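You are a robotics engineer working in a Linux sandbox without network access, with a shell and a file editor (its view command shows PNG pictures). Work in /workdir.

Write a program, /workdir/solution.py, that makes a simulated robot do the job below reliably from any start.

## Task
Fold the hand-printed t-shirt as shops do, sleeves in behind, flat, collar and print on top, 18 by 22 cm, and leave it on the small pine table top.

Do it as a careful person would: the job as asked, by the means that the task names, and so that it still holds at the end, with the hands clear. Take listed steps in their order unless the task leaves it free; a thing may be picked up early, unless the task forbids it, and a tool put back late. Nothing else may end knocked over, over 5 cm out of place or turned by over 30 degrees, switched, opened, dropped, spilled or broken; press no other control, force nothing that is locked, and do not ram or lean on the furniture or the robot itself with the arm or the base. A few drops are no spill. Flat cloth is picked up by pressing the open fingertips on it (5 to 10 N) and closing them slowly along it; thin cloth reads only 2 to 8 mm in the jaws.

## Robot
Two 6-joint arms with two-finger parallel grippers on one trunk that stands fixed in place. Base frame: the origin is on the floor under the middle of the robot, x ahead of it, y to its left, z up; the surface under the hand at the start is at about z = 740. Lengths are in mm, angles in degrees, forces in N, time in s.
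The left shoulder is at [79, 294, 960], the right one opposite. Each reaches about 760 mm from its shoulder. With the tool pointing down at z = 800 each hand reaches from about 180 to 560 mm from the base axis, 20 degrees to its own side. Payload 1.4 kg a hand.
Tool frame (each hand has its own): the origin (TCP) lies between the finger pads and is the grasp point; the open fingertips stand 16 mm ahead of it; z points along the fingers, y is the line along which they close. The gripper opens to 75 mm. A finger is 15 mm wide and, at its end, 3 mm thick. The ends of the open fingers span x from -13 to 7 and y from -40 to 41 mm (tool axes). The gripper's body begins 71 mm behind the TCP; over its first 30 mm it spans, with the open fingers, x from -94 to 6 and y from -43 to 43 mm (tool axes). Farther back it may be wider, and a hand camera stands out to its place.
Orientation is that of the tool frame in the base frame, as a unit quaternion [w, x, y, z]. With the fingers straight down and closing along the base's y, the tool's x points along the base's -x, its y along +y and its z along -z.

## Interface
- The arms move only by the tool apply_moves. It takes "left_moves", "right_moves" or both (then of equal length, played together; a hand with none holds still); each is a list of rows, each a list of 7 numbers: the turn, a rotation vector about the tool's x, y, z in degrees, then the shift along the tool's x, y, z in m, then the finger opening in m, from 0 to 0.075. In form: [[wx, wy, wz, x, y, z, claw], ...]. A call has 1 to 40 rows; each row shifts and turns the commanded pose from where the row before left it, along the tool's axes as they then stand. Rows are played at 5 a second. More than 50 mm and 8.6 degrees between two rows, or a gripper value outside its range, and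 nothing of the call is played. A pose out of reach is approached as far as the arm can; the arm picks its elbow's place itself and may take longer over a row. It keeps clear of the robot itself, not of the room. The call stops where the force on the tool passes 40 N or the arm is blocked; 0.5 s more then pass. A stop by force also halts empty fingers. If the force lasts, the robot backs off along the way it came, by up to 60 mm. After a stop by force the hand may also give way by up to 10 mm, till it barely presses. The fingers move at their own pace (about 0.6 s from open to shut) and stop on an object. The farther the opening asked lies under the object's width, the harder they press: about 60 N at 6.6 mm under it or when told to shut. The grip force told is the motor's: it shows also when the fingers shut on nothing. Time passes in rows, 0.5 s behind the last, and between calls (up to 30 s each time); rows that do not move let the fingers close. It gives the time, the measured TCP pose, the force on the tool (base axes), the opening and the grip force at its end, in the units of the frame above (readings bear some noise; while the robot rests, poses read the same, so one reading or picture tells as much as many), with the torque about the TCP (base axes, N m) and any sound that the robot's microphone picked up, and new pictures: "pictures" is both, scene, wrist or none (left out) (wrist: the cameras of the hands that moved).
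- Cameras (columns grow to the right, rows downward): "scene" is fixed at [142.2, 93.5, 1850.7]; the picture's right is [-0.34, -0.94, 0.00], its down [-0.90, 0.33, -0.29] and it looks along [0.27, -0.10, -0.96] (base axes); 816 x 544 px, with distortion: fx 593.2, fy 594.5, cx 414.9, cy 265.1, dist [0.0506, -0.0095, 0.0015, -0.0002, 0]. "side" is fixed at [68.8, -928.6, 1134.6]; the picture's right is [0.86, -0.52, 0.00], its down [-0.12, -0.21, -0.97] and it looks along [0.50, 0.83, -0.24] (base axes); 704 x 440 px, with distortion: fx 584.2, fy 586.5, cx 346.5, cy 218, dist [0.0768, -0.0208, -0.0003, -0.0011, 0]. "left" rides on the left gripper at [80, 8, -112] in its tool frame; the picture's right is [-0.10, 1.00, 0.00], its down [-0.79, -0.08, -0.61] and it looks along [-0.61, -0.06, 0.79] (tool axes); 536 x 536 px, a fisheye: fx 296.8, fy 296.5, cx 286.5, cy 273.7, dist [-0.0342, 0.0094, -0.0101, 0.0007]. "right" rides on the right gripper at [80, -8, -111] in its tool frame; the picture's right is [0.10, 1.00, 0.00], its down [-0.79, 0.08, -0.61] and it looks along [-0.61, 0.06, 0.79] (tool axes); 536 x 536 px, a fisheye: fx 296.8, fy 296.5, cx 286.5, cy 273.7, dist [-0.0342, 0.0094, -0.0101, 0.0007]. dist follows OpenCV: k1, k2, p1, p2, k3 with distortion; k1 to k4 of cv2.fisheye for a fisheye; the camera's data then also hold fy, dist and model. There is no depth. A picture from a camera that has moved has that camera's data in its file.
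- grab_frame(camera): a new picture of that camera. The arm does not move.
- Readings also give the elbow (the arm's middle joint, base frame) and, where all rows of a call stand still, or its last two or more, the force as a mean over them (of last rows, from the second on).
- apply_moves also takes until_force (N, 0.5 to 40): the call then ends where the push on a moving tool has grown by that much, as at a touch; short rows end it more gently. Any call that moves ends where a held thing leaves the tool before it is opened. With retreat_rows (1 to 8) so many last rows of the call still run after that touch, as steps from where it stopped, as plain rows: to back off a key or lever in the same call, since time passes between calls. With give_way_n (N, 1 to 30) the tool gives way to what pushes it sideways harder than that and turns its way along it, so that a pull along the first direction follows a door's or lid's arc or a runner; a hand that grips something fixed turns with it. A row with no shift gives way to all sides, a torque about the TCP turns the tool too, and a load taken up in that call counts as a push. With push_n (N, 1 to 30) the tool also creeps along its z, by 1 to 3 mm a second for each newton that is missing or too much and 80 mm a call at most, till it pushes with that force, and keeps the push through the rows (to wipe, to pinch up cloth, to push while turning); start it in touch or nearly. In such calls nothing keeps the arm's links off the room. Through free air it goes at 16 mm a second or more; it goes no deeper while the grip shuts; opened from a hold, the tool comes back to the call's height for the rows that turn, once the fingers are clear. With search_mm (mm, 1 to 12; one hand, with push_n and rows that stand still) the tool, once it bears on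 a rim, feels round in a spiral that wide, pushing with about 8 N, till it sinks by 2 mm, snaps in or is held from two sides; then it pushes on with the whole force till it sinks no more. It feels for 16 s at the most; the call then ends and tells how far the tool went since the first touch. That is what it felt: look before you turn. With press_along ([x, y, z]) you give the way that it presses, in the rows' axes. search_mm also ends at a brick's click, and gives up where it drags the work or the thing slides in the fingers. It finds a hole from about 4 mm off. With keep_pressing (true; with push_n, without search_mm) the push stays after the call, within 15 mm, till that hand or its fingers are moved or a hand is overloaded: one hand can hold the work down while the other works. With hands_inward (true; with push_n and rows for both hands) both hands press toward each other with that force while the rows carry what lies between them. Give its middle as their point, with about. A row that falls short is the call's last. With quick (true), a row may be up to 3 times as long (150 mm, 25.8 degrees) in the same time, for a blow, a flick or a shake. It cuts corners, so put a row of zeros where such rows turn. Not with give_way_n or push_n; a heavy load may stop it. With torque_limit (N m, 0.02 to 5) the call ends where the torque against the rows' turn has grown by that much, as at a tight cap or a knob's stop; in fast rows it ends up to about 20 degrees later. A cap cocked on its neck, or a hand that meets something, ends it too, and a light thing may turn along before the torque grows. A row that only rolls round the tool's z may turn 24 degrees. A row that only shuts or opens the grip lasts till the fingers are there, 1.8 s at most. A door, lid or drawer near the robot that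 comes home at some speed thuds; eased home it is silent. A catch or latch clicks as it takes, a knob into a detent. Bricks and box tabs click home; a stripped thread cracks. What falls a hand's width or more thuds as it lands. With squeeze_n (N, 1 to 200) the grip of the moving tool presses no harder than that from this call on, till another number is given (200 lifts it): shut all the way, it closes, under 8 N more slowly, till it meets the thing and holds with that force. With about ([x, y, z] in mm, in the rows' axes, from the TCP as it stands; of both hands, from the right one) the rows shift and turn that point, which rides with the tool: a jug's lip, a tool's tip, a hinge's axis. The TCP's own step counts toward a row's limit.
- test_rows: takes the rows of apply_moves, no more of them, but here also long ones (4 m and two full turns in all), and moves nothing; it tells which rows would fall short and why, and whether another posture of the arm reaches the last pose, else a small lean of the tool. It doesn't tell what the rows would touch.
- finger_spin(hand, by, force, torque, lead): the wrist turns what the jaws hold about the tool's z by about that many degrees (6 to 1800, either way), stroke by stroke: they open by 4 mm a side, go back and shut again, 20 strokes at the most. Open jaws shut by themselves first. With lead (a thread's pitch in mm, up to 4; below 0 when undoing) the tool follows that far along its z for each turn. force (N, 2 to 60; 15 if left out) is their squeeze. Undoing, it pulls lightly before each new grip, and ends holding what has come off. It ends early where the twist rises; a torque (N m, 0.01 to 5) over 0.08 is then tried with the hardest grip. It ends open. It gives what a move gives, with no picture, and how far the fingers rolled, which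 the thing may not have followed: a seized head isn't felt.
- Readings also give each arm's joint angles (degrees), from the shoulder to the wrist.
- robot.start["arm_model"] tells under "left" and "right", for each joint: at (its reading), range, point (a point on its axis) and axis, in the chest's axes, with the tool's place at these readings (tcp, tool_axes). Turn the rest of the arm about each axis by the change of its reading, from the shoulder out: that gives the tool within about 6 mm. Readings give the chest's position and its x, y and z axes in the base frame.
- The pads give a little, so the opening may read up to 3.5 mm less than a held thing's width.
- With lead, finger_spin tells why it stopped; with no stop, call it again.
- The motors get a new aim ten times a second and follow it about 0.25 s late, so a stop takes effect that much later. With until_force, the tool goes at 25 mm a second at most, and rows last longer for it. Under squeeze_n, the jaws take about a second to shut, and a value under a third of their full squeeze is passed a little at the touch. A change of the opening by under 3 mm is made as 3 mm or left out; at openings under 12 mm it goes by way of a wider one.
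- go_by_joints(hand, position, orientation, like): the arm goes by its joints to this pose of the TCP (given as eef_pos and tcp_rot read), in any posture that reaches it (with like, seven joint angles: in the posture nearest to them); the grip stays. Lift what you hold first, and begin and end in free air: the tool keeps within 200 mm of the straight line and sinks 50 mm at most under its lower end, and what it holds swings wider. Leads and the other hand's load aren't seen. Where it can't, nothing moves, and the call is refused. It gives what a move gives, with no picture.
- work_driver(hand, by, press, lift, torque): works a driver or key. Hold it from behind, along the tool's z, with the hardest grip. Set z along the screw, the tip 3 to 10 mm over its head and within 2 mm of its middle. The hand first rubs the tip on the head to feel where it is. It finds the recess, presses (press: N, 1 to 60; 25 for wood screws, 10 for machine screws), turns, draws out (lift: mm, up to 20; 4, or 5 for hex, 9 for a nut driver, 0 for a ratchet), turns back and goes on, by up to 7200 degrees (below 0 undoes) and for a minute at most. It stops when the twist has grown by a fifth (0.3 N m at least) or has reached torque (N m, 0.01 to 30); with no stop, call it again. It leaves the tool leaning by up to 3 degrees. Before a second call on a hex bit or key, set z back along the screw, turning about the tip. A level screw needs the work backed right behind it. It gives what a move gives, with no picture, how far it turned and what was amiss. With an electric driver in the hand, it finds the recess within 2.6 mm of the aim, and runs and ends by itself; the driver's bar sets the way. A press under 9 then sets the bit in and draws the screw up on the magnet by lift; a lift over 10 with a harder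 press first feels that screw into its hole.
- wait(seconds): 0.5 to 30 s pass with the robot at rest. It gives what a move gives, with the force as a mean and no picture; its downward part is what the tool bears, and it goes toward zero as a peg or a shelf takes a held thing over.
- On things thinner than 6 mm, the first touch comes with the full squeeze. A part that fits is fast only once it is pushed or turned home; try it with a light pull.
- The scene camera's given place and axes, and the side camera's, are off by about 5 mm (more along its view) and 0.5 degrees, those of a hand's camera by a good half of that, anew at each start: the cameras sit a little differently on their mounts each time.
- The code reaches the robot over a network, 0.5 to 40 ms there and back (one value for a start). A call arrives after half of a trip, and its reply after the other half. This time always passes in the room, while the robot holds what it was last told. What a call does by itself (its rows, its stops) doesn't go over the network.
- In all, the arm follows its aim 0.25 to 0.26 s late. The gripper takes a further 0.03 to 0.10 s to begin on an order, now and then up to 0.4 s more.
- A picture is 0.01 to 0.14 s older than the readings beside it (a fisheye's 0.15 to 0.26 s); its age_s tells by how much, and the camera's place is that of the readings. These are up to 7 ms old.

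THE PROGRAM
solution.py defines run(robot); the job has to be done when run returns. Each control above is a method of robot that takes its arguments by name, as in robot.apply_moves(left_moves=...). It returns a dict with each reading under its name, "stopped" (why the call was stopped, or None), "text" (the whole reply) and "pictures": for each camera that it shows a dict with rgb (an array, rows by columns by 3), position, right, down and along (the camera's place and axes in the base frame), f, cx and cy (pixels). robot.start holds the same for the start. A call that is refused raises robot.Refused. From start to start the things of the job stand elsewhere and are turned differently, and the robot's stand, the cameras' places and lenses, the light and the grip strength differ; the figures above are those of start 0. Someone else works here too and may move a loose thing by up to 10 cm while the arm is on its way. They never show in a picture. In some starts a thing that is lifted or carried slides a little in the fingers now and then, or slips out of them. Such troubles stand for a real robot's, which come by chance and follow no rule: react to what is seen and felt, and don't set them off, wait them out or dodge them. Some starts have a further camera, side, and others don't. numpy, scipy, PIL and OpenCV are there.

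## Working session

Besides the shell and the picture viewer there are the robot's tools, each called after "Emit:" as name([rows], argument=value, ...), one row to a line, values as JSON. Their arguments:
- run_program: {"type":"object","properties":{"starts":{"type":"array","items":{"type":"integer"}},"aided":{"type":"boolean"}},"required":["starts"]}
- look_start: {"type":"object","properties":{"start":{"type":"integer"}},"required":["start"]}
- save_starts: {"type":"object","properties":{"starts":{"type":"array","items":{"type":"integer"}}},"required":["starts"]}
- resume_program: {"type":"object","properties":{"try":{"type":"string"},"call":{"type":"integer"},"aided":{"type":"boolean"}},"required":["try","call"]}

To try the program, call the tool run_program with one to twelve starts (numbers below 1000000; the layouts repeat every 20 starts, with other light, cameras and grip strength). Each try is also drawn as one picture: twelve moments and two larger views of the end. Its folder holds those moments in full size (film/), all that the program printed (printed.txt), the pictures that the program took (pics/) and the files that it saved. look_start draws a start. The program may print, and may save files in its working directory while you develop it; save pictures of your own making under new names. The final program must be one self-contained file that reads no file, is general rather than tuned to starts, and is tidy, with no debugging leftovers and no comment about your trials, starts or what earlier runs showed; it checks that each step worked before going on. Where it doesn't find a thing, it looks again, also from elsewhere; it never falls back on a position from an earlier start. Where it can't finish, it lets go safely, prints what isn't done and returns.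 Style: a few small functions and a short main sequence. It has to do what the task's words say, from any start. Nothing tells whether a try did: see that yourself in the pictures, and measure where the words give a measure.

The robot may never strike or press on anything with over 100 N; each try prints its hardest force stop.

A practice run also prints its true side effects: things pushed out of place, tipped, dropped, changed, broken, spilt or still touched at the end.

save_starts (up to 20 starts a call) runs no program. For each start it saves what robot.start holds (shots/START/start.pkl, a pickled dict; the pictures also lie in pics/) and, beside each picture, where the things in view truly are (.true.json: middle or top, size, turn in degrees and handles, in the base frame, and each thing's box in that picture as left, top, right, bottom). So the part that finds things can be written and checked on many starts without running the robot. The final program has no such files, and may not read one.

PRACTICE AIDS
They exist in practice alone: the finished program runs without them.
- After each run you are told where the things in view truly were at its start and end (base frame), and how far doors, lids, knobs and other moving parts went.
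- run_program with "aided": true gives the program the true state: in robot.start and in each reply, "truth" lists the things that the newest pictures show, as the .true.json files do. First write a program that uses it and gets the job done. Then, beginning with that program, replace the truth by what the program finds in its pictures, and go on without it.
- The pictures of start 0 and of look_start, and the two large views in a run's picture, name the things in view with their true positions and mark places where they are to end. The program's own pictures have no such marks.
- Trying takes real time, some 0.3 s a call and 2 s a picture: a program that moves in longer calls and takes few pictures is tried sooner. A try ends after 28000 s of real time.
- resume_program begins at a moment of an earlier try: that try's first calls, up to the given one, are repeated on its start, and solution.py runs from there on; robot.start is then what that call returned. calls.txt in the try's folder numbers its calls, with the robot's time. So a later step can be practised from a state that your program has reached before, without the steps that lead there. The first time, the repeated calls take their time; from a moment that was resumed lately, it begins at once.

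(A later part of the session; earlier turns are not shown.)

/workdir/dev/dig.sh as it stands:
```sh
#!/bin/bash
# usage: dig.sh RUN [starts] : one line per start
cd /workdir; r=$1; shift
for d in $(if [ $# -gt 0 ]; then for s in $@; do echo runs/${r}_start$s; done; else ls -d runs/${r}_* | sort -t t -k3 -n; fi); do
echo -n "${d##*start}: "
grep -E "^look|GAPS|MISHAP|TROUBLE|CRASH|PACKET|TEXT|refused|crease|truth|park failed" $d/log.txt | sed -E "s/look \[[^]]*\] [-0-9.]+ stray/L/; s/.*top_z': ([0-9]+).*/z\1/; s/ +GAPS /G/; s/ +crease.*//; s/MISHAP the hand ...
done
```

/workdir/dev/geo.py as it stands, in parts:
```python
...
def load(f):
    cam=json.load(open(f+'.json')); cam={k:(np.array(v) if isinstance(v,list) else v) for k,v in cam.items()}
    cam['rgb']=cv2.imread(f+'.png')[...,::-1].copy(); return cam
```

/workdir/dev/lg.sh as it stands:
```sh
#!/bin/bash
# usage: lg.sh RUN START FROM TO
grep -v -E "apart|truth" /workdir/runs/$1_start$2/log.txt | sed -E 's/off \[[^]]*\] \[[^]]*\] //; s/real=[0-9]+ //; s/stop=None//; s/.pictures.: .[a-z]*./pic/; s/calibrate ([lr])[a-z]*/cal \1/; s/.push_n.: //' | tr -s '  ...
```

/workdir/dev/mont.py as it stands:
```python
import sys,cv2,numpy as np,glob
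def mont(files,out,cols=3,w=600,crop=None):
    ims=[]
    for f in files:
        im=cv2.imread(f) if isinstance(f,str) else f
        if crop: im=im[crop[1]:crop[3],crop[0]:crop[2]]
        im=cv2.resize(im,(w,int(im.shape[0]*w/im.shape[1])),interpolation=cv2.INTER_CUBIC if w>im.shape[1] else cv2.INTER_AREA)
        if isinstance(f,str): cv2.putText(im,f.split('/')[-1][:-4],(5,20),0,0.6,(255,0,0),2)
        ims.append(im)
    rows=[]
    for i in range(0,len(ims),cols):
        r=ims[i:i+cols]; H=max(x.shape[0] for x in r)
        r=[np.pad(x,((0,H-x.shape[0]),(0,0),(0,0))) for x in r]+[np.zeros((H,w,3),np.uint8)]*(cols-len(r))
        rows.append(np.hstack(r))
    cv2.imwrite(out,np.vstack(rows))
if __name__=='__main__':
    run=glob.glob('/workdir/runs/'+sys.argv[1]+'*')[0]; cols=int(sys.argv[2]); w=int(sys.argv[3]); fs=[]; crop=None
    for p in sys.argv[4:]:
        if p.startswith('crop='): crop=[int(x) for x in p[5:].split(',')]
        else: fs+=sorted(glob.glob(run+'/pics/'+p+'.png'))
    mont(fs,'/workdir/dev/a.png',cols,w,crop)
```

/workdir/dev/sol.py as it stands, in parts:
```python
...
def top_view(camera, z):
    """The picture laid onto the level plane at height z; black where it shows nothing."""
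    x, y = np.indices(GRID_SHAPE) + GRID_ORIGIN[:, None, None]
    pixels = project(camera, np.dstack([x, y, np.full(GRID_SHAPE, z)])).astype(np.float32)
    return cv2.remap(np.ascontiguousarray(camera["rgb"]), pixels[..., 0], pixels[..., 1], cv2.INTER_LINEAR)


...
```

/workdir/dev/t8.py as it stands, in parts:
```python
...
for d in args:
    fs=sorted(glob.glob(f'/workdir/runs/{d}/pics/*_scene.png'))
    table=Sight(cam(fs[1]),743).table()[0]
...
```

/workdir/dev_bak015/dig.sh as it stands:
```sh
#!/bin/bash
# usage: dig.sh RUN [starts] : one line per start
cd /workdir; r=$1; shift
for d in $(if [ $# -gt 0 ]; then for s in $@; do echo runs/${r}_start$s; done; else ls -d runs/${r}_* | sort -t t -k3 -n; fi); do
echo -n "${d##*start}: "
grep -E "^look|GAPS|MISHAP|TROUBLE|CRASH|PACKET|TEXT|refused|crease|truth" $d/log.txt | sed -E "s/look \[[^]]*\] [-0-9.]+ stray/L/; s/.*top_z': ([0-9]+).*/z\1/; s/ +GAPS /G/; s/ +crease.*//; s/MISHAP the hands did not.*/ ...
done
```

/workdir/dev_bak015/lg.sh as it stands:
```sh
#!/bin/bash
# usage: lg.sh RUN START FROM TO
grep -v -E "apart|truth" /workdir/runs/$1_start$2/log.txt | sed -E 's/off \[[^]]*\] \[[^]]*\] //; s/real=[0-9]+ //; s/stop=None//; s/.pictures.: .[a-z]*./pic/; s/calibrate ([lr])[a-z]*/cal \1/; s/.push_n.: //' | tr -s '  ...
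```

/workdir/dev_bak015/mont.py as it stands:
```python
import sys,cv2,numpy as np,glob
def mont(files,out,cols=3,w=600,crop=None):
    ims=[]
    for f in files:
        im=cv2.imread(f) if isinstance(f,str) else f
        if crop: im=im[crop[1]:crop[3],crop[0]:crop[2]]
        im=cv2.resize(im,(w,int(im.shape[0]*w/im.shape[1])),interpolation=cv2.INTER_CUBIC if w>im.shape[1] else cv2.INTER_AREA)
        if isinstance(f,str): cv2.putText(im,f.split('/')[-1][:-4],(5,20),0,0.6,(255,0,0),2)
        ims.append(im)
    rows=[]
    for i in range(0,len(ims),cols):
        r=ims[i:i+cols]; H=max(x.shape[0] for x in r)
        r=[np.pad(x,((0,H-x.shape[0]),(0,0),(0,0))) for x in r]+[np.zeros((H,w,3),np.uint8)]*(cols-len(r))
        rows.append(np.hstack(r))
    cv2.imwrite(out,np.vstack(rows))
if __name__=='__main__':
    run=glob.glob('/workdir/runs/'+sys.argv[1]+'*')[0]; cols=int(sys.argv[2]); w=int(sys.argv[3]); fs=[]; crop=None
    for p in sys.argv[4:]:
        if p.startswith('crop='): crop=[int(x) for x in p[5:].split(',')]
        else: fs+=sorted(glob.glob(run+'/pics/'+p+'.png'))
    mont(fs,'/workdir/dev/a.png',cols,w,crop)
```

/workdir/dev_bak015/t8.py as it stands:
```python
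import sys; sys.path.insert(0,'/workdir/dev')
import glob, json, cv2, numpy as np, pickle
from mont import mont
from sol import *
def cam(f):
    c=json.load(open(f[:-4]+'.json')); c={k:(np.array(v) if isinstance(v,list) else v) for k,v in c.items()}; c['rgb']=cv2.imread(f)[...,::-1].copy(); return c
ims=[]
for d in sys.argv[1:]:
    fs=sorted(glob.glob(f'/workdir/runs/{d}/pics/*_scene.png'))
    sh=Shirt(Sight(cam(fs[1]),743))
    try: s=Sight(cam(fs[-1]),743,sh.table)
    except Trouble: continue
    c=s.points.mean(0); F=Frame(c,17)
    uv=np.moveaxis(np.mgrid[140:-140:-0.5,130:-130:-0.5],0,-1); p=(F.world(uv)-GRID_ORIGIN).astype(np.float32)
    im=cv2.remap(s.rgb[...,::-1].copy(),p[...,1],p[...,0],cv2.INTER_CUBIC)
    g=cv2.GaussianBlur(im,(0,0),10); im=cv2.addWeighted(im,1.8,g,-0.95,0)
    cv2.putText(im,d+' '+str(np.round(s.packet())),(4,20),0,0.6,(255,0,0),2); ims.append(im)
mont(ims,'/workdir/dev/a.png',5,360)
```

Emit:
run_program(starts=[0,1,2,4,6,8,9,11,12,14,16,17], aided=true)

```text
start 0: the program ran to its end; ended at 203 s after 172 calls; force stops 0; side effects: none; picture: runs/016_start0/film.png
truly, at the start (base frame, mm): small pine table top top [520.0, -39.0, 740.0], turned -90.0 degrees; hand-printed t-shirt middle [479.0, -14.0, 742.0], its own corners (two of the hem, then the upper outer ends) [[226.0, -145.0, 742.0], [274.0, 184.0, 742.0], [629.0, 219.0, 743.0], [556.0, -280.0, 743.0]], the middle of its top edge [680.0, -43.0, 742.0], 100% lying open; red boat layer middle [345.0, -549.0, 791.0], turned -90.0 degrees
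truly, at the end (base frame, mm): small pine table top top [520.0, -39.0, 740.0], turned -90.0 degrees; hand-printed t-shirt middle [439.0, -36.0, 753.0], its own corners (two of the hem, then the upper outer ends) [[514.0, 51.0, 750.0], [539.0, 1.0, 757.0], [470.0, -10.0, 746.0], [478.0, -74.0, 754.0]], the middle of its top edge [533.0, 2.0, 759.0], 26% lying open; red boat layer middle [345.0, -549.0, 791.0], turned -90.0 degrees; green dune layer middle [389.0, -549.0, 791.0], turned -90.0 degrees; yellow sky layer middle [429.0, -549.0, 791.0], turned -90.0 degrees; blue wave layer middle [471.0, -549.0, 791.0], turned -90.0 degrees; layer stand middle [450.0, -549.0, 751.0], turned -90.0 degrees; white window layer middle [511.0, -549.0, 791.0], turned -90.0 degrees; tunnel card plinth middle [425.0, -739.0, 750.0], turned -90.0 degrees; purple cliff layer middle [555.0, -549.0, 791.0], turned -90.0 degrees
The folded shirt measures 187 by 227 mm.

start 1: the program ran to its end; ended at 171 s after 143 calls; force stops 0; side effects: none; picture: runs/016_start1/film.png
truly, at the start (base frame, mm): small pine table top top [470.0, -139.0, 740.0], turned -90.0 degrees; hand-printed t-shirt middle [438.0, -157.0, 742.0], its own corners (two of the hem, then the upper outer ends) [[210.0, -327.0, 742.0], [204.0, 6.0, 742.0], [549.0, 97.0, 742.0], [557.0, -407.0, 742.0]], the middle of its top edge [641.0, -153.0, 742.0], 100% lying open
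truly, at the end (base frame, mm): small pine table top top [470.0, -139.0, 740.0], turned -90.0 degrees; hand-printed t-shirt middle [410.0, -33.0, 754.0], its own corners (two of the hem, then the upper outer ends) [[493.0, 42.0, 757.0], [510.0, 3.0, 758.0], [450.0, -48.0, 750.0], [439.0, -85.0, 760.0]], the middle of its top edge [512.0, -22.0, 760.0], 27% lying open; red boat layer middle [295.0, -650.0, 791.0], turned -90.0 degrees; green dune layer middle [338.0, -649.0, 791.0], turned -90.0 degrees; yellow sky layer middle [379.0, -650.0, 791.0], turned -90.0 degrees; blue wave layer middle [421.0, -650.0, 791.0], turned -90.0 degrees; layer stand middle [400.0, -650.0, 751.0], turned -90.0 degrees; white window layer middle [461.0, -649.0, 791.0], turned -90.0 degrees; purple cliff layer middle [505.0, -649.0, 791.0], turned -90.0 degrees; tunnel card plinth middle [375.0, -839.0, 750.0], turned -90.0 degrees
The folded shirt measures 206 by 216 mm.
Not done: the folded shirt is not of the size asked for.

start 2: the program ran to its end; ended at 203 s after 171 calls; force stops 0; side effects: none; picture: runs/016_start2/film.png
truly, at the start (base frame, mm): small pine table top top [570.0, -189.0, 740.0], turned -90.0 degrees; hand-printed t-shirt middle [563.0, -212.0, 742.0], its own corners (two of the hem, then the upper outer ends) [[349.0, -401.0, 742.0], [316.0, -69.0, 742.0], [653.0, 50.0, 743.0], [702.0, -452.0, 743.0]], the middle of its top edge [765.0, -193.0, 742.0], 100% lying open; red boat layer middle [395.0, -700.0, 791.0], turned -90.0 degrees
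truly, at the end (base frame, mm): small pine table top top [570.0, -189.0, 740.0], turned -90.0 degrees; hand-printed t-shirt middle [420.0, -31.0, 752.0], its own corners (two of the hem, then the upper outer ends) [[495.0, 48.0, 755.0], [532.0, -20.0, 751.0], [443.0, 6.0, 745.0], [464.0, -67.0, 762.0]], the middle of its top edge [514.0, 14.0, 748.0], 27% lying open; red boat layer middle [395.0, -700.0, 791.0], turned -90.0 degrees; green dune layer middle [438.0, -699.0, 791.0], turned -90.0 degrees; yellow sky layer middle [479.0, -700.0, 791.0], turned -90.0 degrees; blue wave layer middle [521.0, -700.0, 791.0], turned -90.0 degrees; layer stand middle [500.0, -700.0, 751.0], turned -90.0 degrees
The folded shirt measures 194 by 220 mm.

start 4: the program ran to its end; ended at 179 s after 147 calls; force stops 0; side effects: none; picture: runs/016_start4/film.png
truly, at the start (base frame, mm): small pine table top top [520.0, -89.0, 740.0], turned -90.0 degrees; hand-printed t-shirt middle [511.0, -146.0, 742.0], its own corners (two of the hem, then the upper outer ends) [[304.0, -342.0, 742.0], [259.0, -12.0, 742.0], [591.0, 119.0, 743.0], [658.0, -381.0, 742.0]], the middle of its top edge [712.0, -119.0, 742.0], 100% lying open
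truly, at the end (base frame, mm): small pine table top top [520.0, -89.0, 740.0], turned -90.0 degrees; hand-printed t-shirt middle [430.0, 6.0, 755.0], its own corners (two of the hem, then the upper outer ends) [[508.0, 45.0, 755.0], [520.0, 15.0, 757.0], [458.0, 49.0, 761.0], [466.0, -3.0, 762.0]], the middle of its top edge [527.0, 28.0, 746.0], 26% lying open; red boat layer middle [345.0, -600.0, 791.0], turned -90.0 degrees; green dune layer middle [388.0, -599.0, 791.0], turned -90.0 degrees; yellow sky layer middle [429.0, -600.0, 791.0], turned -90.0 degrees; blue wave layer middle [471.0, -600.0, 791.0], turned -90.0 degrees; layer stand middle [450.0, -600.0, 751.0], turned -90.0 degrees; white window layer middle [511.0, -599.0, 791.0], turned -90.0 degrees; purple cliff layer middle [555.0, -599.0, 791.0], turned -90.0 degrees; tunnel card plinth middle [425.0, -789.0, 750.0], turned -90.0 degrees
The folded shirt measures 183 by 228 mm.

start 6: the program ran to its end; ended at 187 s after 156 calls; force stops 0; side effects: none; picture: runs/016_start6/film.png
truly, at the start (base frame, mm): small pine table top top [520.0, -39.0, 740.0], turned -90.0 degrees; hand-printed t-shirt middle [518.0, -67.0, 742.0], its own corners (two of the hem, then the upper outer ends) [[262.0, -192.0, 742.0], [318.0, 136.0, 742.0], [674.0, 162.0, 743.0], [588.0, -335.0, 743.0]], the middle of its top edge [718.0, -102.0, 742.0], 100% lying open
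truly, at the end (base frame, mm): small pine table top top [520.0, -39.0, 740.0], turned -90.0 degrees; hand-printed t-shirt middle [435.0, -11.0, 753.0], its own corners (two of the hem, then the upper outer ends) [[523.0, 43.0, 756.0], [542.0, -6.0, 755.0], [487.0, 3.0, 745.0], [477.0, -51.0, 754.0]], the middle of its top edge [529.0, 24.0, 754.0], 26% lying open; red boat layer middle [345.0, -550.0, 791.0], turned -90.0 degrees; green dune layer middle [388.0, -549.0, 791.0], turned -90.0 degrees; yellow sky layer middle [429.0, -550.0, 791.0], turned -90.0 degrees; blue wave layer middle [471.0, -550.0, 791.0], turned -90.0 degrees; layer stand middle [450.0, -550.0, 751.0], turned -90.0 degrees; white window layer middle [511.0, -549.0, 791.0], turned -90.0 degrees; tunnel card plinth middle [425.0, -739.0, 750.0], turned -90.0 degrees; purple cliff layer middle [555.0, -549.0, 791.0], turned -90.0 degrees
The folded shirt measures 185 by 222 mm.

start 8: the program ran to its end; ended at 162 s after 139 calls; force stops 0; side effects: none; picture: runs/016_start8/film.png
truly, at the start (base frame, mm): small pine table top top [570.0, -139.0, 740.0], turned -90.0 degrees; hand-printed t-shirt middle [557.0, -195.0, 742.0], its own corners (two of the hem, then the upper outer ends) [[336.0, -375.0, 742.0], [316.0, -43.0, 742.0], [656.0, 64.0, 743.0], [687.0, -439.0, 743.0]], the middle of its top edge [760.0, -182.0, 742.0], 100% lying open
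truly, at the end (base frame, mm): small pine table top top [570.0, -139.0, 740.0], turned -90.0 degrees; hand-printed t-shirt middle [440.0, 105.0, 757.0], its own corners (two of the hem, then the upper outer ends) [[527.0, 51.0, 755.0], [518.0, 8.0, 756.0], [512.0, 111.0, 747.0], [488.0, 152.0, 774.0]], the middle of its top edge [397.0, 175.0, 774.0], 28% lying open; red boat layer middle [395.0, -650.0, 791.0], turned -90.0 degrees; green dune layer middle [438.0, -649.0, 791.0], turned -90.0 degrees; yellow sky layer middle [479.0, -650.0, 791.0], turned -90.0 degrees; blue wave layer middle [521.0, -650.0, 791.0], turned -90.0 degrees; layer stand middle [500.0, -650.0, 751.0], turned -90.0 degrees; white window layer middle [561.0, -649.0, 791.0], turned -90.0 degrees
The folded shirt measures 301 by 186 mm.
Not done: the folded shirt is not of the size asked for.

start 9: the program ran to its end; ended at 184 s after 154 calls; force stops 0; side effects: none; picture: runs/016_start9/film.png
truly, at the start (base frame, mm): small pine table top top [420.0, -39.0, 740.0], turned -90.0 degrees; hand-printed t-shirt middle [437.0, -2.0, 742.0], its own corners (two of the hem, then the upper outer ends) [[195.0, -152.0, 742.0], [218.0, 180.0, 742.0], [569.0, 242.0, 743.0], [534.0, -262.0, 743.0]], the middle of its top edge [639.0, -16.0, 742.0], 100% lying open
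truly, at the end (base frame, mm): small pine table top top [420.0, -39.0, 740.0], turned -90.0 degrees; hand-printed t-shirt middle [408.0, -25.0, 756.0], its own corners (two of the hem, then the upper outer ends) [[500.0, 43.0, 756.0], [514.0, 7.0, 755.0], [400.0, 24.0, 754.0], [435.0, -77.0, 761.0]], the middle of its top edge [421.0, -13.0, 785.0], 25% lying open; red boat layer middle [245.0, -549.0, 791.0], turned -90.0 degrees; green dune layer middle [289.0, -549.0, 791.0], turned -90.0 degrees; yellow sky layer middle [329.0, -549.0, 791.0], turned -90.0 degrees; blue wave layer middle [371.0, -549.0, 791.0], turned -90.0 degrees; layer stand middle [350.0, -549.0, 751.0], turned -90.0 degrees; white window layer middle [411.0, -549.0, 791.0], turned -90.0 degrees; purple cliff layer middle [455.0, -549.0, 791.0], turned -90.0 degrees; tunnel card plinth middle [325.0, -739.0, 750.0], turned -90.0 degrees
The folded shirt measures 176 by 213 mm.

start 11: the program ran to its end; ended at 188 s after 156 calls; force stops 0; side effects: none; picture: runs/016_start11/film.png
truly, at the start (base frame, mm): small pine table top top [470.0, -139.0, 740.0], turned -90.0 degrees; hand-printed t-shirt middle [489.0, -100.0, 742.0], its own corners (two of the hem, then the upper outer ends) [[240.0, -239.0, 742.0], [278.0, 92.0, 742.0], [632.0, 138.0, 743.0], [575.0, -363.0, 743.0]], the middle of its top edge [691.0, -123.0, 742.0], 100% lying open
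truly, at the end (base frame, mm): small pine table top top [470.0, -139.0, 740.0], turned -90.0 degrees; hand-printed t-shirt middle [437.0, 3.0, 755.0], its own corners (two of the hem, then the upper outer ends) [[514.0, 74.0, 757.0], [509.0, 50.0, 752.0], [456.0, -48.0, 741.0], [462.0, -67.0, 747.0]], the middle of its top edge [542.0, -21.0, 744.0], 26% lying open; red boat layer middle [295.0, -650.0, 791.0], turned -90.0 degrees; green dune layer middle [338.0, -649.0, 791.0], turned -90.0 degrees; yellow sky layer middle [379.0, -650.0, 791.0], turned -90.0 degrees; blue wave layer middle [421.0, -650.0, 791.0], turned -90.0 degrees; layer stand middle [400.0, -650.0, 751.0], turned -90.0 degrees; white window layer middle [461.0, -649.0, 791.0], turned -90.0 degrees; purple cliff layer middle [505.0, -649.0, 791.0], turned -90.0 degrees; tunnel card plinth middle [375.0, -839.0, 750.0], turned -90.0 degrees
The folded shirt measures 217 by 234 mm.
Not done: the folded shirt is not of the size asked for.

start 12: the program ran to its end; ended at 190 s after 153 calls; force stops 0; side effects: none; picture: runs/016_start12/film.png
truly, at the start (base frame, mm): small pine table top top [520.0, -89.0, 740.0], turned -90.0 degrees; hand-printed t-shirt middle [514.0, -75.0, 742.0], its own corners (two of the hem, then the upper outer ends) [[259.0, -203.0, 742.0], [311.0, 126.0, 742.0], [667.0, 156.0, 743.0], [588.0, -342.0, 743.0]], the middle of its top edge [714.0, -107.0, 742.0], 100% lying open; red boat layer middle [345.0, -600.0, 791.0], turned -90.0 degrees; green dune layer middle [388.0, -599.0, 791.0], turned -90.0 degrees; yellow sky layer middle [429.0, -600.0, 791.0], turned -90.0 degrees; blue wave layer middle [471.0, -600.0, 791.0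], turned -90.0 degrees
truly, at the end (base frame, mm): small pine table top top [520.0, -89.0, 740.0], turned -90.0 degrees; hand-printed t-shirt middle [440.0, -9.0, 754.0], its own corners (two of the hem, then the upper outer ends) [[529.0, 35.0, 756.0], [524.0, 13.0, 756.0], [484.0, -39.0, 756.0], [473.0, -59.0, 759.0]], the middle of its top edge [536.0, 19.0, 754.0], 25% lying open; red boat layer middle [345.0, -600.0, 791.0], turned -90.0 degrees; green dune layer middle [388.0, -599.0, 791.0], turned -90.0 degrees; yellow sky layer middle [429.0, -600.0, 791.0], turned -90.0 degrees; blue wave layer middle [471.0, -600.0, 791.0], turned -90.0 degrees; layer stand middle [450.0, -600.0, 751.0], turned -90.0 degrees; white window layer middle [511.0, -599.0, 791.0], turned -90.0 degrees; purple cliff layer middle [555.0, -599.0, 791.0], turned -90.0 degrees; tunnel card plinth middle [425.0, -789.0, 750.0], turned -90.0 degrees
The folded shirt measures 180 by 225 mm.

start 14: the program ran to its end; ended at 185 s after 152 calls; force stops 0; side effects: none; picture: runs/016_start14/film.png
truly, at the start (base frame, mm): small pine table top top [470.0, -39.0, 740.0], turned -90.0 degrees; hand-printed t-shirt middle [475.0, -9.0, 742.0], its own corners (two of the hem, then the upper outer ends) [[295.0, -231.0, 742.0], [208.0, 91.0, 742.0], [519.0, 264.0, 743.0], [652.0, -223.0, 743.0]], the middle of its top edge [671.0, 44.0, 742.0], 100% lying open
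truly, at the end (base frame, mm): small pine table top top [470.0, -39.0, 740.0], turned -90.0 degrees; hand-printed t-shirt middle [442.0, -17.0, 753.0], its own corners (two of the hem, then the upper outer ends) [[525.0, 35.0, 755.0], [542.0, 1.0, 753.0], [470.0, 28.0, 755.0], [478.0, -50.0, 759.0]], the middle of its top edge [540.0, 9.0, 756.0], 26% lying open; red boat layer middle [295.0, -549.0, 791.0], turned -90.0 degrees; green dune layer middle [339.0, -549.0, 791.0], turned -90.0 degrees; yellow sky layer middle [379.0, -549.0, 791.0], turned -90.0 degrees; blue wave layer middle [421.0, -549.0, 791.0], turned -90.0 degrees; layer stand middle [400.0, -549.0, 751.0], turned -90.0 degrees; white window layer middle [461.0, -549.0, 791.0], turned -90.0 degrees; purple cliff layer middle [505.0, -549.0, 791.0], turned -90.0 degrees; tunnel card plinth middle [375.0, -739.0, 750.0], turned -90.0 degrees
The folded shirt measures 188 by 225 mm.

start 16: the program ran to its end; ended at 186 s after 154 calls; force stops 0; side effects: none; picture: runs/016_start16/film.png
truly, at the start (base frame, mm): small pine table top top [520.0, -39.0, 740.0], turned -90.0 degrees; hand-printed t-shirt middle [499.0, -90.0, 742.0], its own corners (two of the hem, then the upper outer ends) [[291.0, -285.0, 742.0], [248.0, 45.0, 742.0], [581.0, 175.0, 743.0], [645.0, -326.0, 743.0]], the middle of its top edge [700.0, -64.0, 742.0], 100% lying open
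truly, at the end (base frame, mm): small pine table top top [520.0, -39.0, 740.0], turned -90.0 degrees; hand-printed t-shirt middle [415.0, -20.0, 756.0], its own corners (two of the hem, then the upper outer ends) [[499.0, 59.0, 751.0], [518.0, 16.0, 764.0], [394.0, -28.0, 756.0], [438.0, -76.0, 755.0]], the middle of its top edge [516.0, 4.0, 777.0], 25% lying open; red boat layer middle [345.0, -550.0, 791.0], turned -90.0 degrees; green dune layer middle [388.0, -549.0, 791.0], turned -90.0 degrees; yellow sky layer middle [429.0, -550.0, 791.0], turned -90.0 degrees; blue wave layer middle [471.0, -550.0, 791.0], turned -90.0 degrees; layer stand middle [450.0, -550.0, 751.0], turned -90.0 degrees; white window layer middle [511.0, -549.0, 791.0], turned -90.0 degrees; tunnel card plinth middle [425.0, -739.0, 750.0], turned -90.0 degrees; purple cliff layer middle [555.0, -549.0, 791.0], turned -90.0 degrees
The folded shirt measures 180 by 221 mm.

start 17: the program ran to its end; ended at 181 s after 155 calls; force stops 0; side effects: none; picture: runs/016_start17/film.png
truly, at the start (base frame, mm): small pine table top top [520.0, -89.0, 740.0], turned -90.0 degrees; hand-printed t-shirt middle [515.0, -79.0, 742.0], its own corners (two of the hem, then the upper outer ends) [[336.0, -301.0, 742.0], [247.0, 20.0, 742.0], [559.0, 194.0, 743.0], [693.0, -292.0, 743.0]], the middle of its top edge [710.0, -25.0, 742.0], 100% lying open; red boat layer middle [345.0, -600.0, 791.0], turned -90.0 degrees
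truly, at the end (base frame, mm): small pine table top top [520.0, -89.0, 740.0], turned -90.0 degrees; hand-printed t-shirt middle [417.0, 15.0, 754.0], its own corners (two of the hem, then the upper outer ends) [[510.0, 76.0, 755.0], [516.0, 26.0, 756.0], [449.0, -38.0, 749.0], [434.0, -24.0, 761.0]], the middle of its top edge [516.0, 47.0, 751.0], 26% lying open; red boat layer middle [345.0, -600.0, 791.0], turned -90.0 degrees; green dune layer middle [388.0, -599.0, 791.0], turned -90.0 degrees; yellow sky layer middle [429.0, -600.0, 791.0], turned -90.0 degrees; blue wave layer middle [471.0, -600.0, 791.0], turned -90.0 degrees; layer stand middle [450.0, -600.0, 751.0], turned -90.0 degrees; white window layer middle [511.0, -599.0, 791.0], turned -90.0 degrees; purple cliff layer middle [555.0, -599.0, 791.0], turned -90.0 degrees; tunnel card plinth middle [425.0, -789.0, 750.0], turned -90.0 degrees
Not done: the hands cannot be taken aside.
```

```bash
cd /workdir; sed -i 's/cut -c1-420/cut -c1-600/' dev/dig.sh; dev/dig.sh 016 | grep -v '^$'; python3 dev/t8.py 016
```

```text
0: L 4.7  G[2 2.4]  L 4 [100 93 94 93 92] L 3 [95 89 89 90 92] G[3 2.9]  L 6 [170 173 175 173 168] L 19 [174 176 174 175 164] G[1 3.0] PACKET 184 218 103.1 z810 park failed left None time: 177.7 PACKET 187 227 134.3 z787 PACKET 187 225 134.2 z775 
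1: L 8.7  G[3 2.8]  L 6 [82 90 92 88 88] L 5 [85 90 90 88 89] G[3 3.2]  L 5 [165 177 180 175 171] L 14 [171 179 179 176 168] G[3 3.2] PACKET 205 216 127.6 z781 TROUBLE the folded shirt is not of the size asked for z781 
2: L 4.2  G[3 2.2]  L 4 [79 84 87 86 86] L 2 [89 90 91 91 93] G[3 2.8]  L 4 [180 184 182 180 174] L 22 [165 184 182 180 173] G[4 3.4] PACKET 193 212 72.4 z810 PACKET 193 220 130.4 z775 park failed left None time: 199.2 PACKET 192 221 132.1 z774 
4: L 5.4  G[4 2.5]  L 5 [79 87 89 86 83] L 4 [84 85 87 85 85] short G[3 2.7]  L 5 [166 173 176 175 169] L 9 [170 176 178 176 170] G[3 4.4] PACKET 182 209 104.1 z807 PACKET 182 228 138.8 z782 
6: L 4.5  G[3 2.5]  L 3 [79 84 84 84 81] L 2 [84 86 85 85 86] G[3 2.9]  L 3 [176 181 182 180 175] short L 11 [180 183 182 179 172] G[3 3.6] PACKET 185 222 130.1 z788 park failed left None time: 183.0 PACKET 184 219 129.3 z773 
8: L 4.8  G[4 2.7]  L 5 [98 97 94 96 95] L 2 [102 98 94 94 97] G[3 2.9]  L 6 [171 171 169 167 163] short L 16 [175 175 170 168 159] G[4 2.7] short short short short PACKET 300 185 127.6 z803 TROUBLE the folded shirt is not of the size asked for z803 
9: L 3.9  G[4 3.3]  L 5 [94 97 93 92 92] L 4 [94 93 90 89 90] G[4 2.6]  L 11 [171 167 163 155 148] L 15 [172 170 164 158 152] G[1 3.7] PACKET 175 214 107.8 z807 PACKET 175 212 128.8 z821 
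11: L 3.8  G[3 3.0]  L 4 [90 92 90 87 87] L 2 [91 89 88 86 87] short G[2 2.6]  L 5 [153 157 162 156 152] L 8 [157 160 162 155 151] G[4 3.7] PACKET 217 234 154.7 z779 PACKET 217 234 155.5 z780 TROUBLE the folded shirt is not of the size asked for z780 
12: L 3.0  G[3 2.5]  L 3 [78 85 84 83 80] L 2 [82 84 84 83 82] G[3 2.4]  L 5 [160 172 176 175 171] L 13 [165 177 176 174 167] G[2 3.6] PACKET 180 225 141.2 z791 PACKET 178 222 142.1 z777 
14: L 4.5  G[4 2.5]  L 4 [86 92 90 90 90] L 3 [87 89 89 89 91] G[4 3.0]  L 4 [172 182 182 180 176] short L 16 [175 182 181 181 175] G[2 4.2] PACKET 188 225 131.9 z792 PACKET 191 223 130.8 z788 
16: L 10.7  G[1 2.5]  L 5 [96 92 90 89 87] L 6 [100 92 88 88 87] short G[4 2.5]  L 13 [162 159 154 146 134] L 22 [176 168 155 147 135] G[2 2.9] PACKET 180 216 102.1 z815 PACKET 180 221 125.1 z785 
17: L 4.4  G[2 3.1]  L 5 [92 93 89 88 88] L 4 [93 90 87 87 88] G[4 2.6]  L 4 [175 181 179 178 174] L 10 [181 182 179 178 172] G[4 4.1] PACKET 188 224 141.2 z780 short short park failed left None time: 174.9 park failed right None time: 174.9 park failed left None time: 174.9 park failed right None time: 174.9 park failed left None time: 174.9 park failed right None time: 174.9 TROUBLE the hands cannot be taken aside z778 
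016_start0 188 x 226 p134; 016_start1 206 x 216 p128; 016_start2 193 x 222 p132; 016_start4 183 x 228 p139; 016_start6 184 x 220 p129; 016_start8 301 x 186 p128; 016_start9 176 x 213 p129; 016_start11 217 x 234 p156; 016_start12 178 x 222 p142; 016_start14 192 x 223 p131; 016_start16 180 x 221 p125; 
```

View /workdir/dev/a.png

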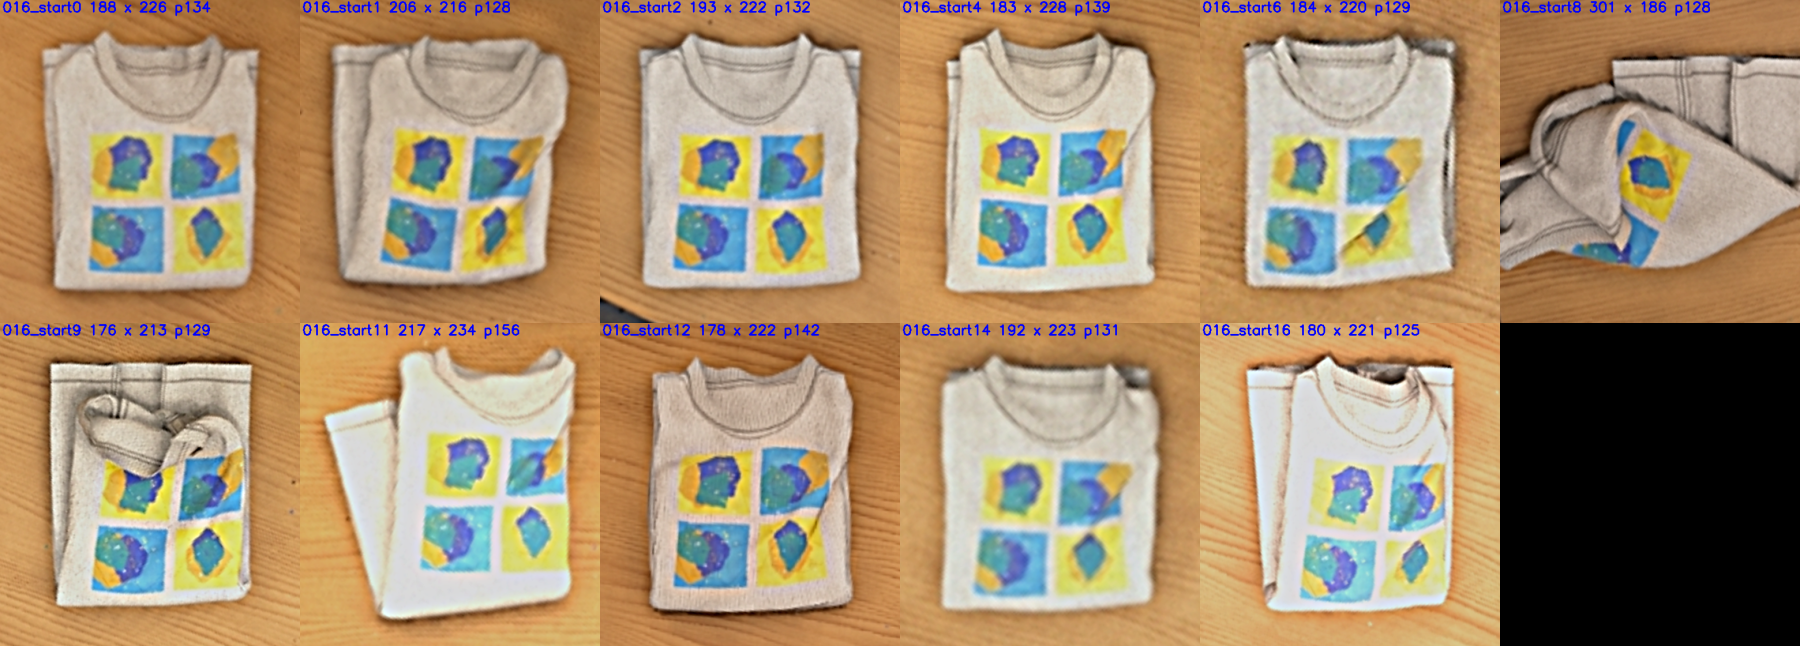

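```bash
cd /workdir; for s in 0 1 2 4 6 8 9 11 12 14 16 17; do echo -n "$s: "; grep -E "^look" runs/016_start$s/log.txt | tail -1 | tr '\n' ' '; grep -E "^   hem" runs/016_start$s/log.txt; done; for s in 8 11; do echo; n=$(grep -B3 "^   hem" runs/016_start$s/log.txt | grep -oE "^\[[0-9]+" | tr -d '['); [ -z "$n" ] && n=$(grep -B6 "^   hem" runs/016_start$s/log.txt | grep -oE "^\[[0-9]+" | tr -d '[' | tail -1); dev/lg.sh 016 $s $((n-3)) $((n+6)) 330; done
```

```text
0: look [679.2  77.4] -163.7 stray 19.3 [174, 176, 174, 175, 164]    hem [528.7  14.8] 18.0
1: look [681.9  69.2] -167.0 stray 14.7 [171, 179, 179, 176, 168]    hem [528.5   0. ] 33.0
2: look [708.1 105.6] -159.9 stray 22.5 [165, 184, 182, 180, 173]    hem [511.3   9. ] 23.0
4: look [693.4  77.1] -167.0 stray 9.6 [170, 176, 178, 176, 170]    hem [525.3  27.1] 11.0
6: look [689.2  77.4] -166.2 stray 11.8 [180, 183, 182, 179, 172]    hem [524.8  17.4] 19.0
8: look [702.5 101.3] -161.5 stray 16.9 [175, 175, 170, 168, 159]    hem [658.5 264.8] -169.0
9: look [683.7  69.9] -166.1 stray 15.1 [172, 170, 164, 158, 152]    hem [521.1  11. ] 18.0
11: look [695.2  66.2] -170.5 stray 8.1 [157, 160, 162, 155, 151]    hem [538.2  -1.7] 41.0
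12: look [679.8  74.8] -166.6 stray 13.6 [165, 177, 176, 174, 167]    hem [549.3  31.3] 12.0
14: look [684.3  78.6] -164.1 stray 16.3 [175, 182, 181, 181, 175]    hem [529.4  19.9] 14.0
16: look [674.4  81.6] -164.3 stray 22.7 [176, 168, 155, 147, 135]    hem [522.6  26.6] 12.0
17: look [688.3  78.4] -165.8 stray 10.1 [181, 182, 179, 178, 172]    hem [525.9  35.4] 2.0

76 t=140.8 {7.5}   l tip [300.6 40.2 734.6] F [-1.0, 1.2, 5.4] gap 39.9  r tip [343.6 -81.8 733.4] F [-1.6, -1.1, 7.1] gap 39.9
77 t=141.9 {7.5, pic}   l tip [301.4 39.9 734.4] F [-1.9, 1.3, 8.7] gap 39.9  r tip [343.4 -81.6 733.1] F [-1.6, -2.5, 8.4] gap 39.9 cal l [-12.7 4.8 -4.6 -1.4 1.1 4.6] 78  miss left [ 0.6 -0.6 0.6] cal r [ -9. -1.9 -12.8 -1.5 4.9 4.1] 91  miss right [-2.5 4. -4.9]
78 t=143.8 {7.5}   l tip [311.7 41.7 742.1] F [-2.1, 1.6, 8.6] gap 4.0  r tip [352.1 -72.4 742.4] F [-1.7, -1.4, 7.5] gap 2.7  GAPS [4.0, 2.7]
79 t=148.0 {}   l tip [251.7 30.9 963.7] F [0.6, -0.5, -1.3] gap 3.8  r tip [301.1 -99.8 965. ] F [1.6, 1.0, 0.0] gap 2.5  hem [658.5 264.8] -169.0
80 t=150.8 {}   TEXT ['right hand out of reach, approached as far as the arm can: row 10 (row 10: joint 4 at its end (1 is at the shoulder); short by 14.0 mm and 0.0 degrees)']  l tip [385.1 215.3 915.6] F [-2.6, 0.3, -1.7] gap 3.8  r tip [442.6 93.7 923.9] F [-0.3, -0.3, -0.3] gap 2.7
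81 t=151.7 {}   TEXT ["right hand out of reach, approached as far as the arm can: row 1 (row 1: the arm can't take that pose from this posture; short by 19.0 mm and 1.0 degrees)"]  l tip [401. 225.5 904.5] F [-1.4, -0.3, -0.5] gap 3.8  r tip [437.2 86.2 904. ] F [0.6, 0.3, -2.2] gap 2.7
82 t=152.5 {}   TEXT ["right hand out of reach, approached as far as the arm can: row 1 (row 1: the arm can't take that pose from this posture; short by 39.0 mm and 1.0 degrees)"]  l tip [430.6 243.3 885.9] F [0.4, 0.6, -0.8] gap 23.7  r tip [433.9 83.3 903. ] F [-0.2, 0.7, -1.7] gap 23.7
83 t=153.2 {}   TEXT ["right hand out of reach, approached as far as the arm can: row 1 (row 1: the arm can't take that pose from this posture; short by 44.0 mm and 0.0 degrees)"]  l tip [455.9 254.7 870.3] F [-2.3, 0.0, -1.1] gap 23.7  r tip [432.1 81.8 899.2] F [1.1, -0.1, -0.9] gap 23.7
84 t=154.2 {}   l tip [456. 254.8 870.3] F [-1.9, 1.3, -0.5] gap 23.7  r tip [400.5 52. 907.4] F [3.2, 2.6, 1.4] gap 23.7 PACKET 300.7 185.9 127.6 TROUBLE the folded shirt is not of the size asked for
85 t=159.3 {}   l tip [187.4 530.1 979.2] F [1.7, 0.7, 0.6] gap 49.8  r tip [ 195.9 -524.2 977. ] F [0.1, 0.5, 0.0] gap 49.8

77 t=145.0 {7.5}   l tip [284. 70.6 734.3] F [-2.5, 3.2, 10.0] gap 40.0  r tip [303.4 -53.2 747.9] F [-2.3, -1.1, 9.4] gap 40.0
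78 t=146.1 {7.5, pic}   l tip [284. 70.6 734.3] F [-2.3, 4.1, 9.0] gap 40.0  r tip [303.4 -53.2 747.9] F [-2.2, -1.4, 8.4] gap 40.0 cal l [ 3.6 0. -10.7 4.4 2.3 -0.2] 73  miss left [-6.1 0.5 -2.8] cal r [-0.4 -9.7 4.5 -0.6 -2.7 -1.1] 157  miss right [-4.6 4. 8.6]
79 t=148.2 {7.5}   l tip [287.9 67.6 741.8] F [-2.6, 5.3, 8.8] gap 4.1  r tip [311.8 -50.9 741.7] F [-3.0, -2.7, 7.8] gap 3.7  GAPS [4.1, 3.7]
80 t=152.4 {}   l tip [262.9 69.3 968.6] F [-0.2, 0.4, -0.9] gap 4.1  r tip [287.6 -63.6 963.5] F [0.3, 0.6, -0.3] gap 3.3  hem [538.2 -1.7] 41.0
81 t=157.0 {}   l tip [439. 51.3 816.4] F [-0.6, 0.3, 1.9] gap 4.1  r tip [458.9 -81.8 809.7] F [-1.3, -1.0, -0.7] gap 3.3
82 t=157.9 {}   l tip [439. 51.3 816.4] F [-2.2, 0.1, 0.3] gap 4.1  r tip [459. -81.8 809.7] F [-1.6, 0.1, 0.0] gap 3.3
83 t=159.3 {}   l tip [440.4 50.1 816.8] F [-0.7, -0.3, 1.1] gap 30.0  r tip [459.8 -81.2 809.8] F [-2.1, 0.0, 0.7] gap 30.3
84 t=160.8 {}   l tip [509.6 62. 797.1] F [-1.9, 0.3, -0.3] gap 30.0  r tip [523.6 -72.9 773.9] F [1.0, 0.6, -0.4] gap 30.3
85 t=162.0 {}   l tip [507.9 64. 850.8] F [1.8, -0.7, -1.3] gap 30.0  r tip [516.6 -76.3 853.7] F [2.8, 1.1, -0.1] gap 30.3 PACKET 217.1 234.5 154.7
86 t=167.0 {}   l tip [209.7 524.2 976. ] F [0.0, 0.0, 0.4] gap 30.0  r tip [ 204.8 -534.2 980.6] F [-0.4, 0.3, 0.0] gap 30.3
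```

```bash
cd /workdir; python3 - <<'E'
import sys; sys.path.insert(0,'/workdir/dev')
import glob,cv2,json,numpy as np
from mont import mont
from sol import *
def cam(f):
    c=json.load(open(f[:-4]+'.json')); c={k:(np.array(v) if isinstance(v,list) else v) for k,v in c.items()}; c['rgb']=cv2.imread(f)[...,::-1].copy(); return c
ims=[]
for s in (0,1,8,11,16,9):
    P=f'/workdir/runs/016_start{s}/pics/'
    side=sorted(glob.glob(P+'*_side.png')); sc=sorted(glob.glob(P+'*_scene.png'))
    k=[i for i,f in enumerate(sc) if f>side[1]][0] if len(side)>1 else None
    for f in (sc[k-2],sc[k]):
        im=top_view(cam(f),743)[100:750,450:1050][::-1,::-1,::-1].copy(); cv2.putText(im,f's{s} '+f[-13:-4],(4,30),0,1,(255,0,0),2); ims.append(im)
mont(ims,'/workdir/dev/a.png',6,300)
E
```

```text
(no output)
```

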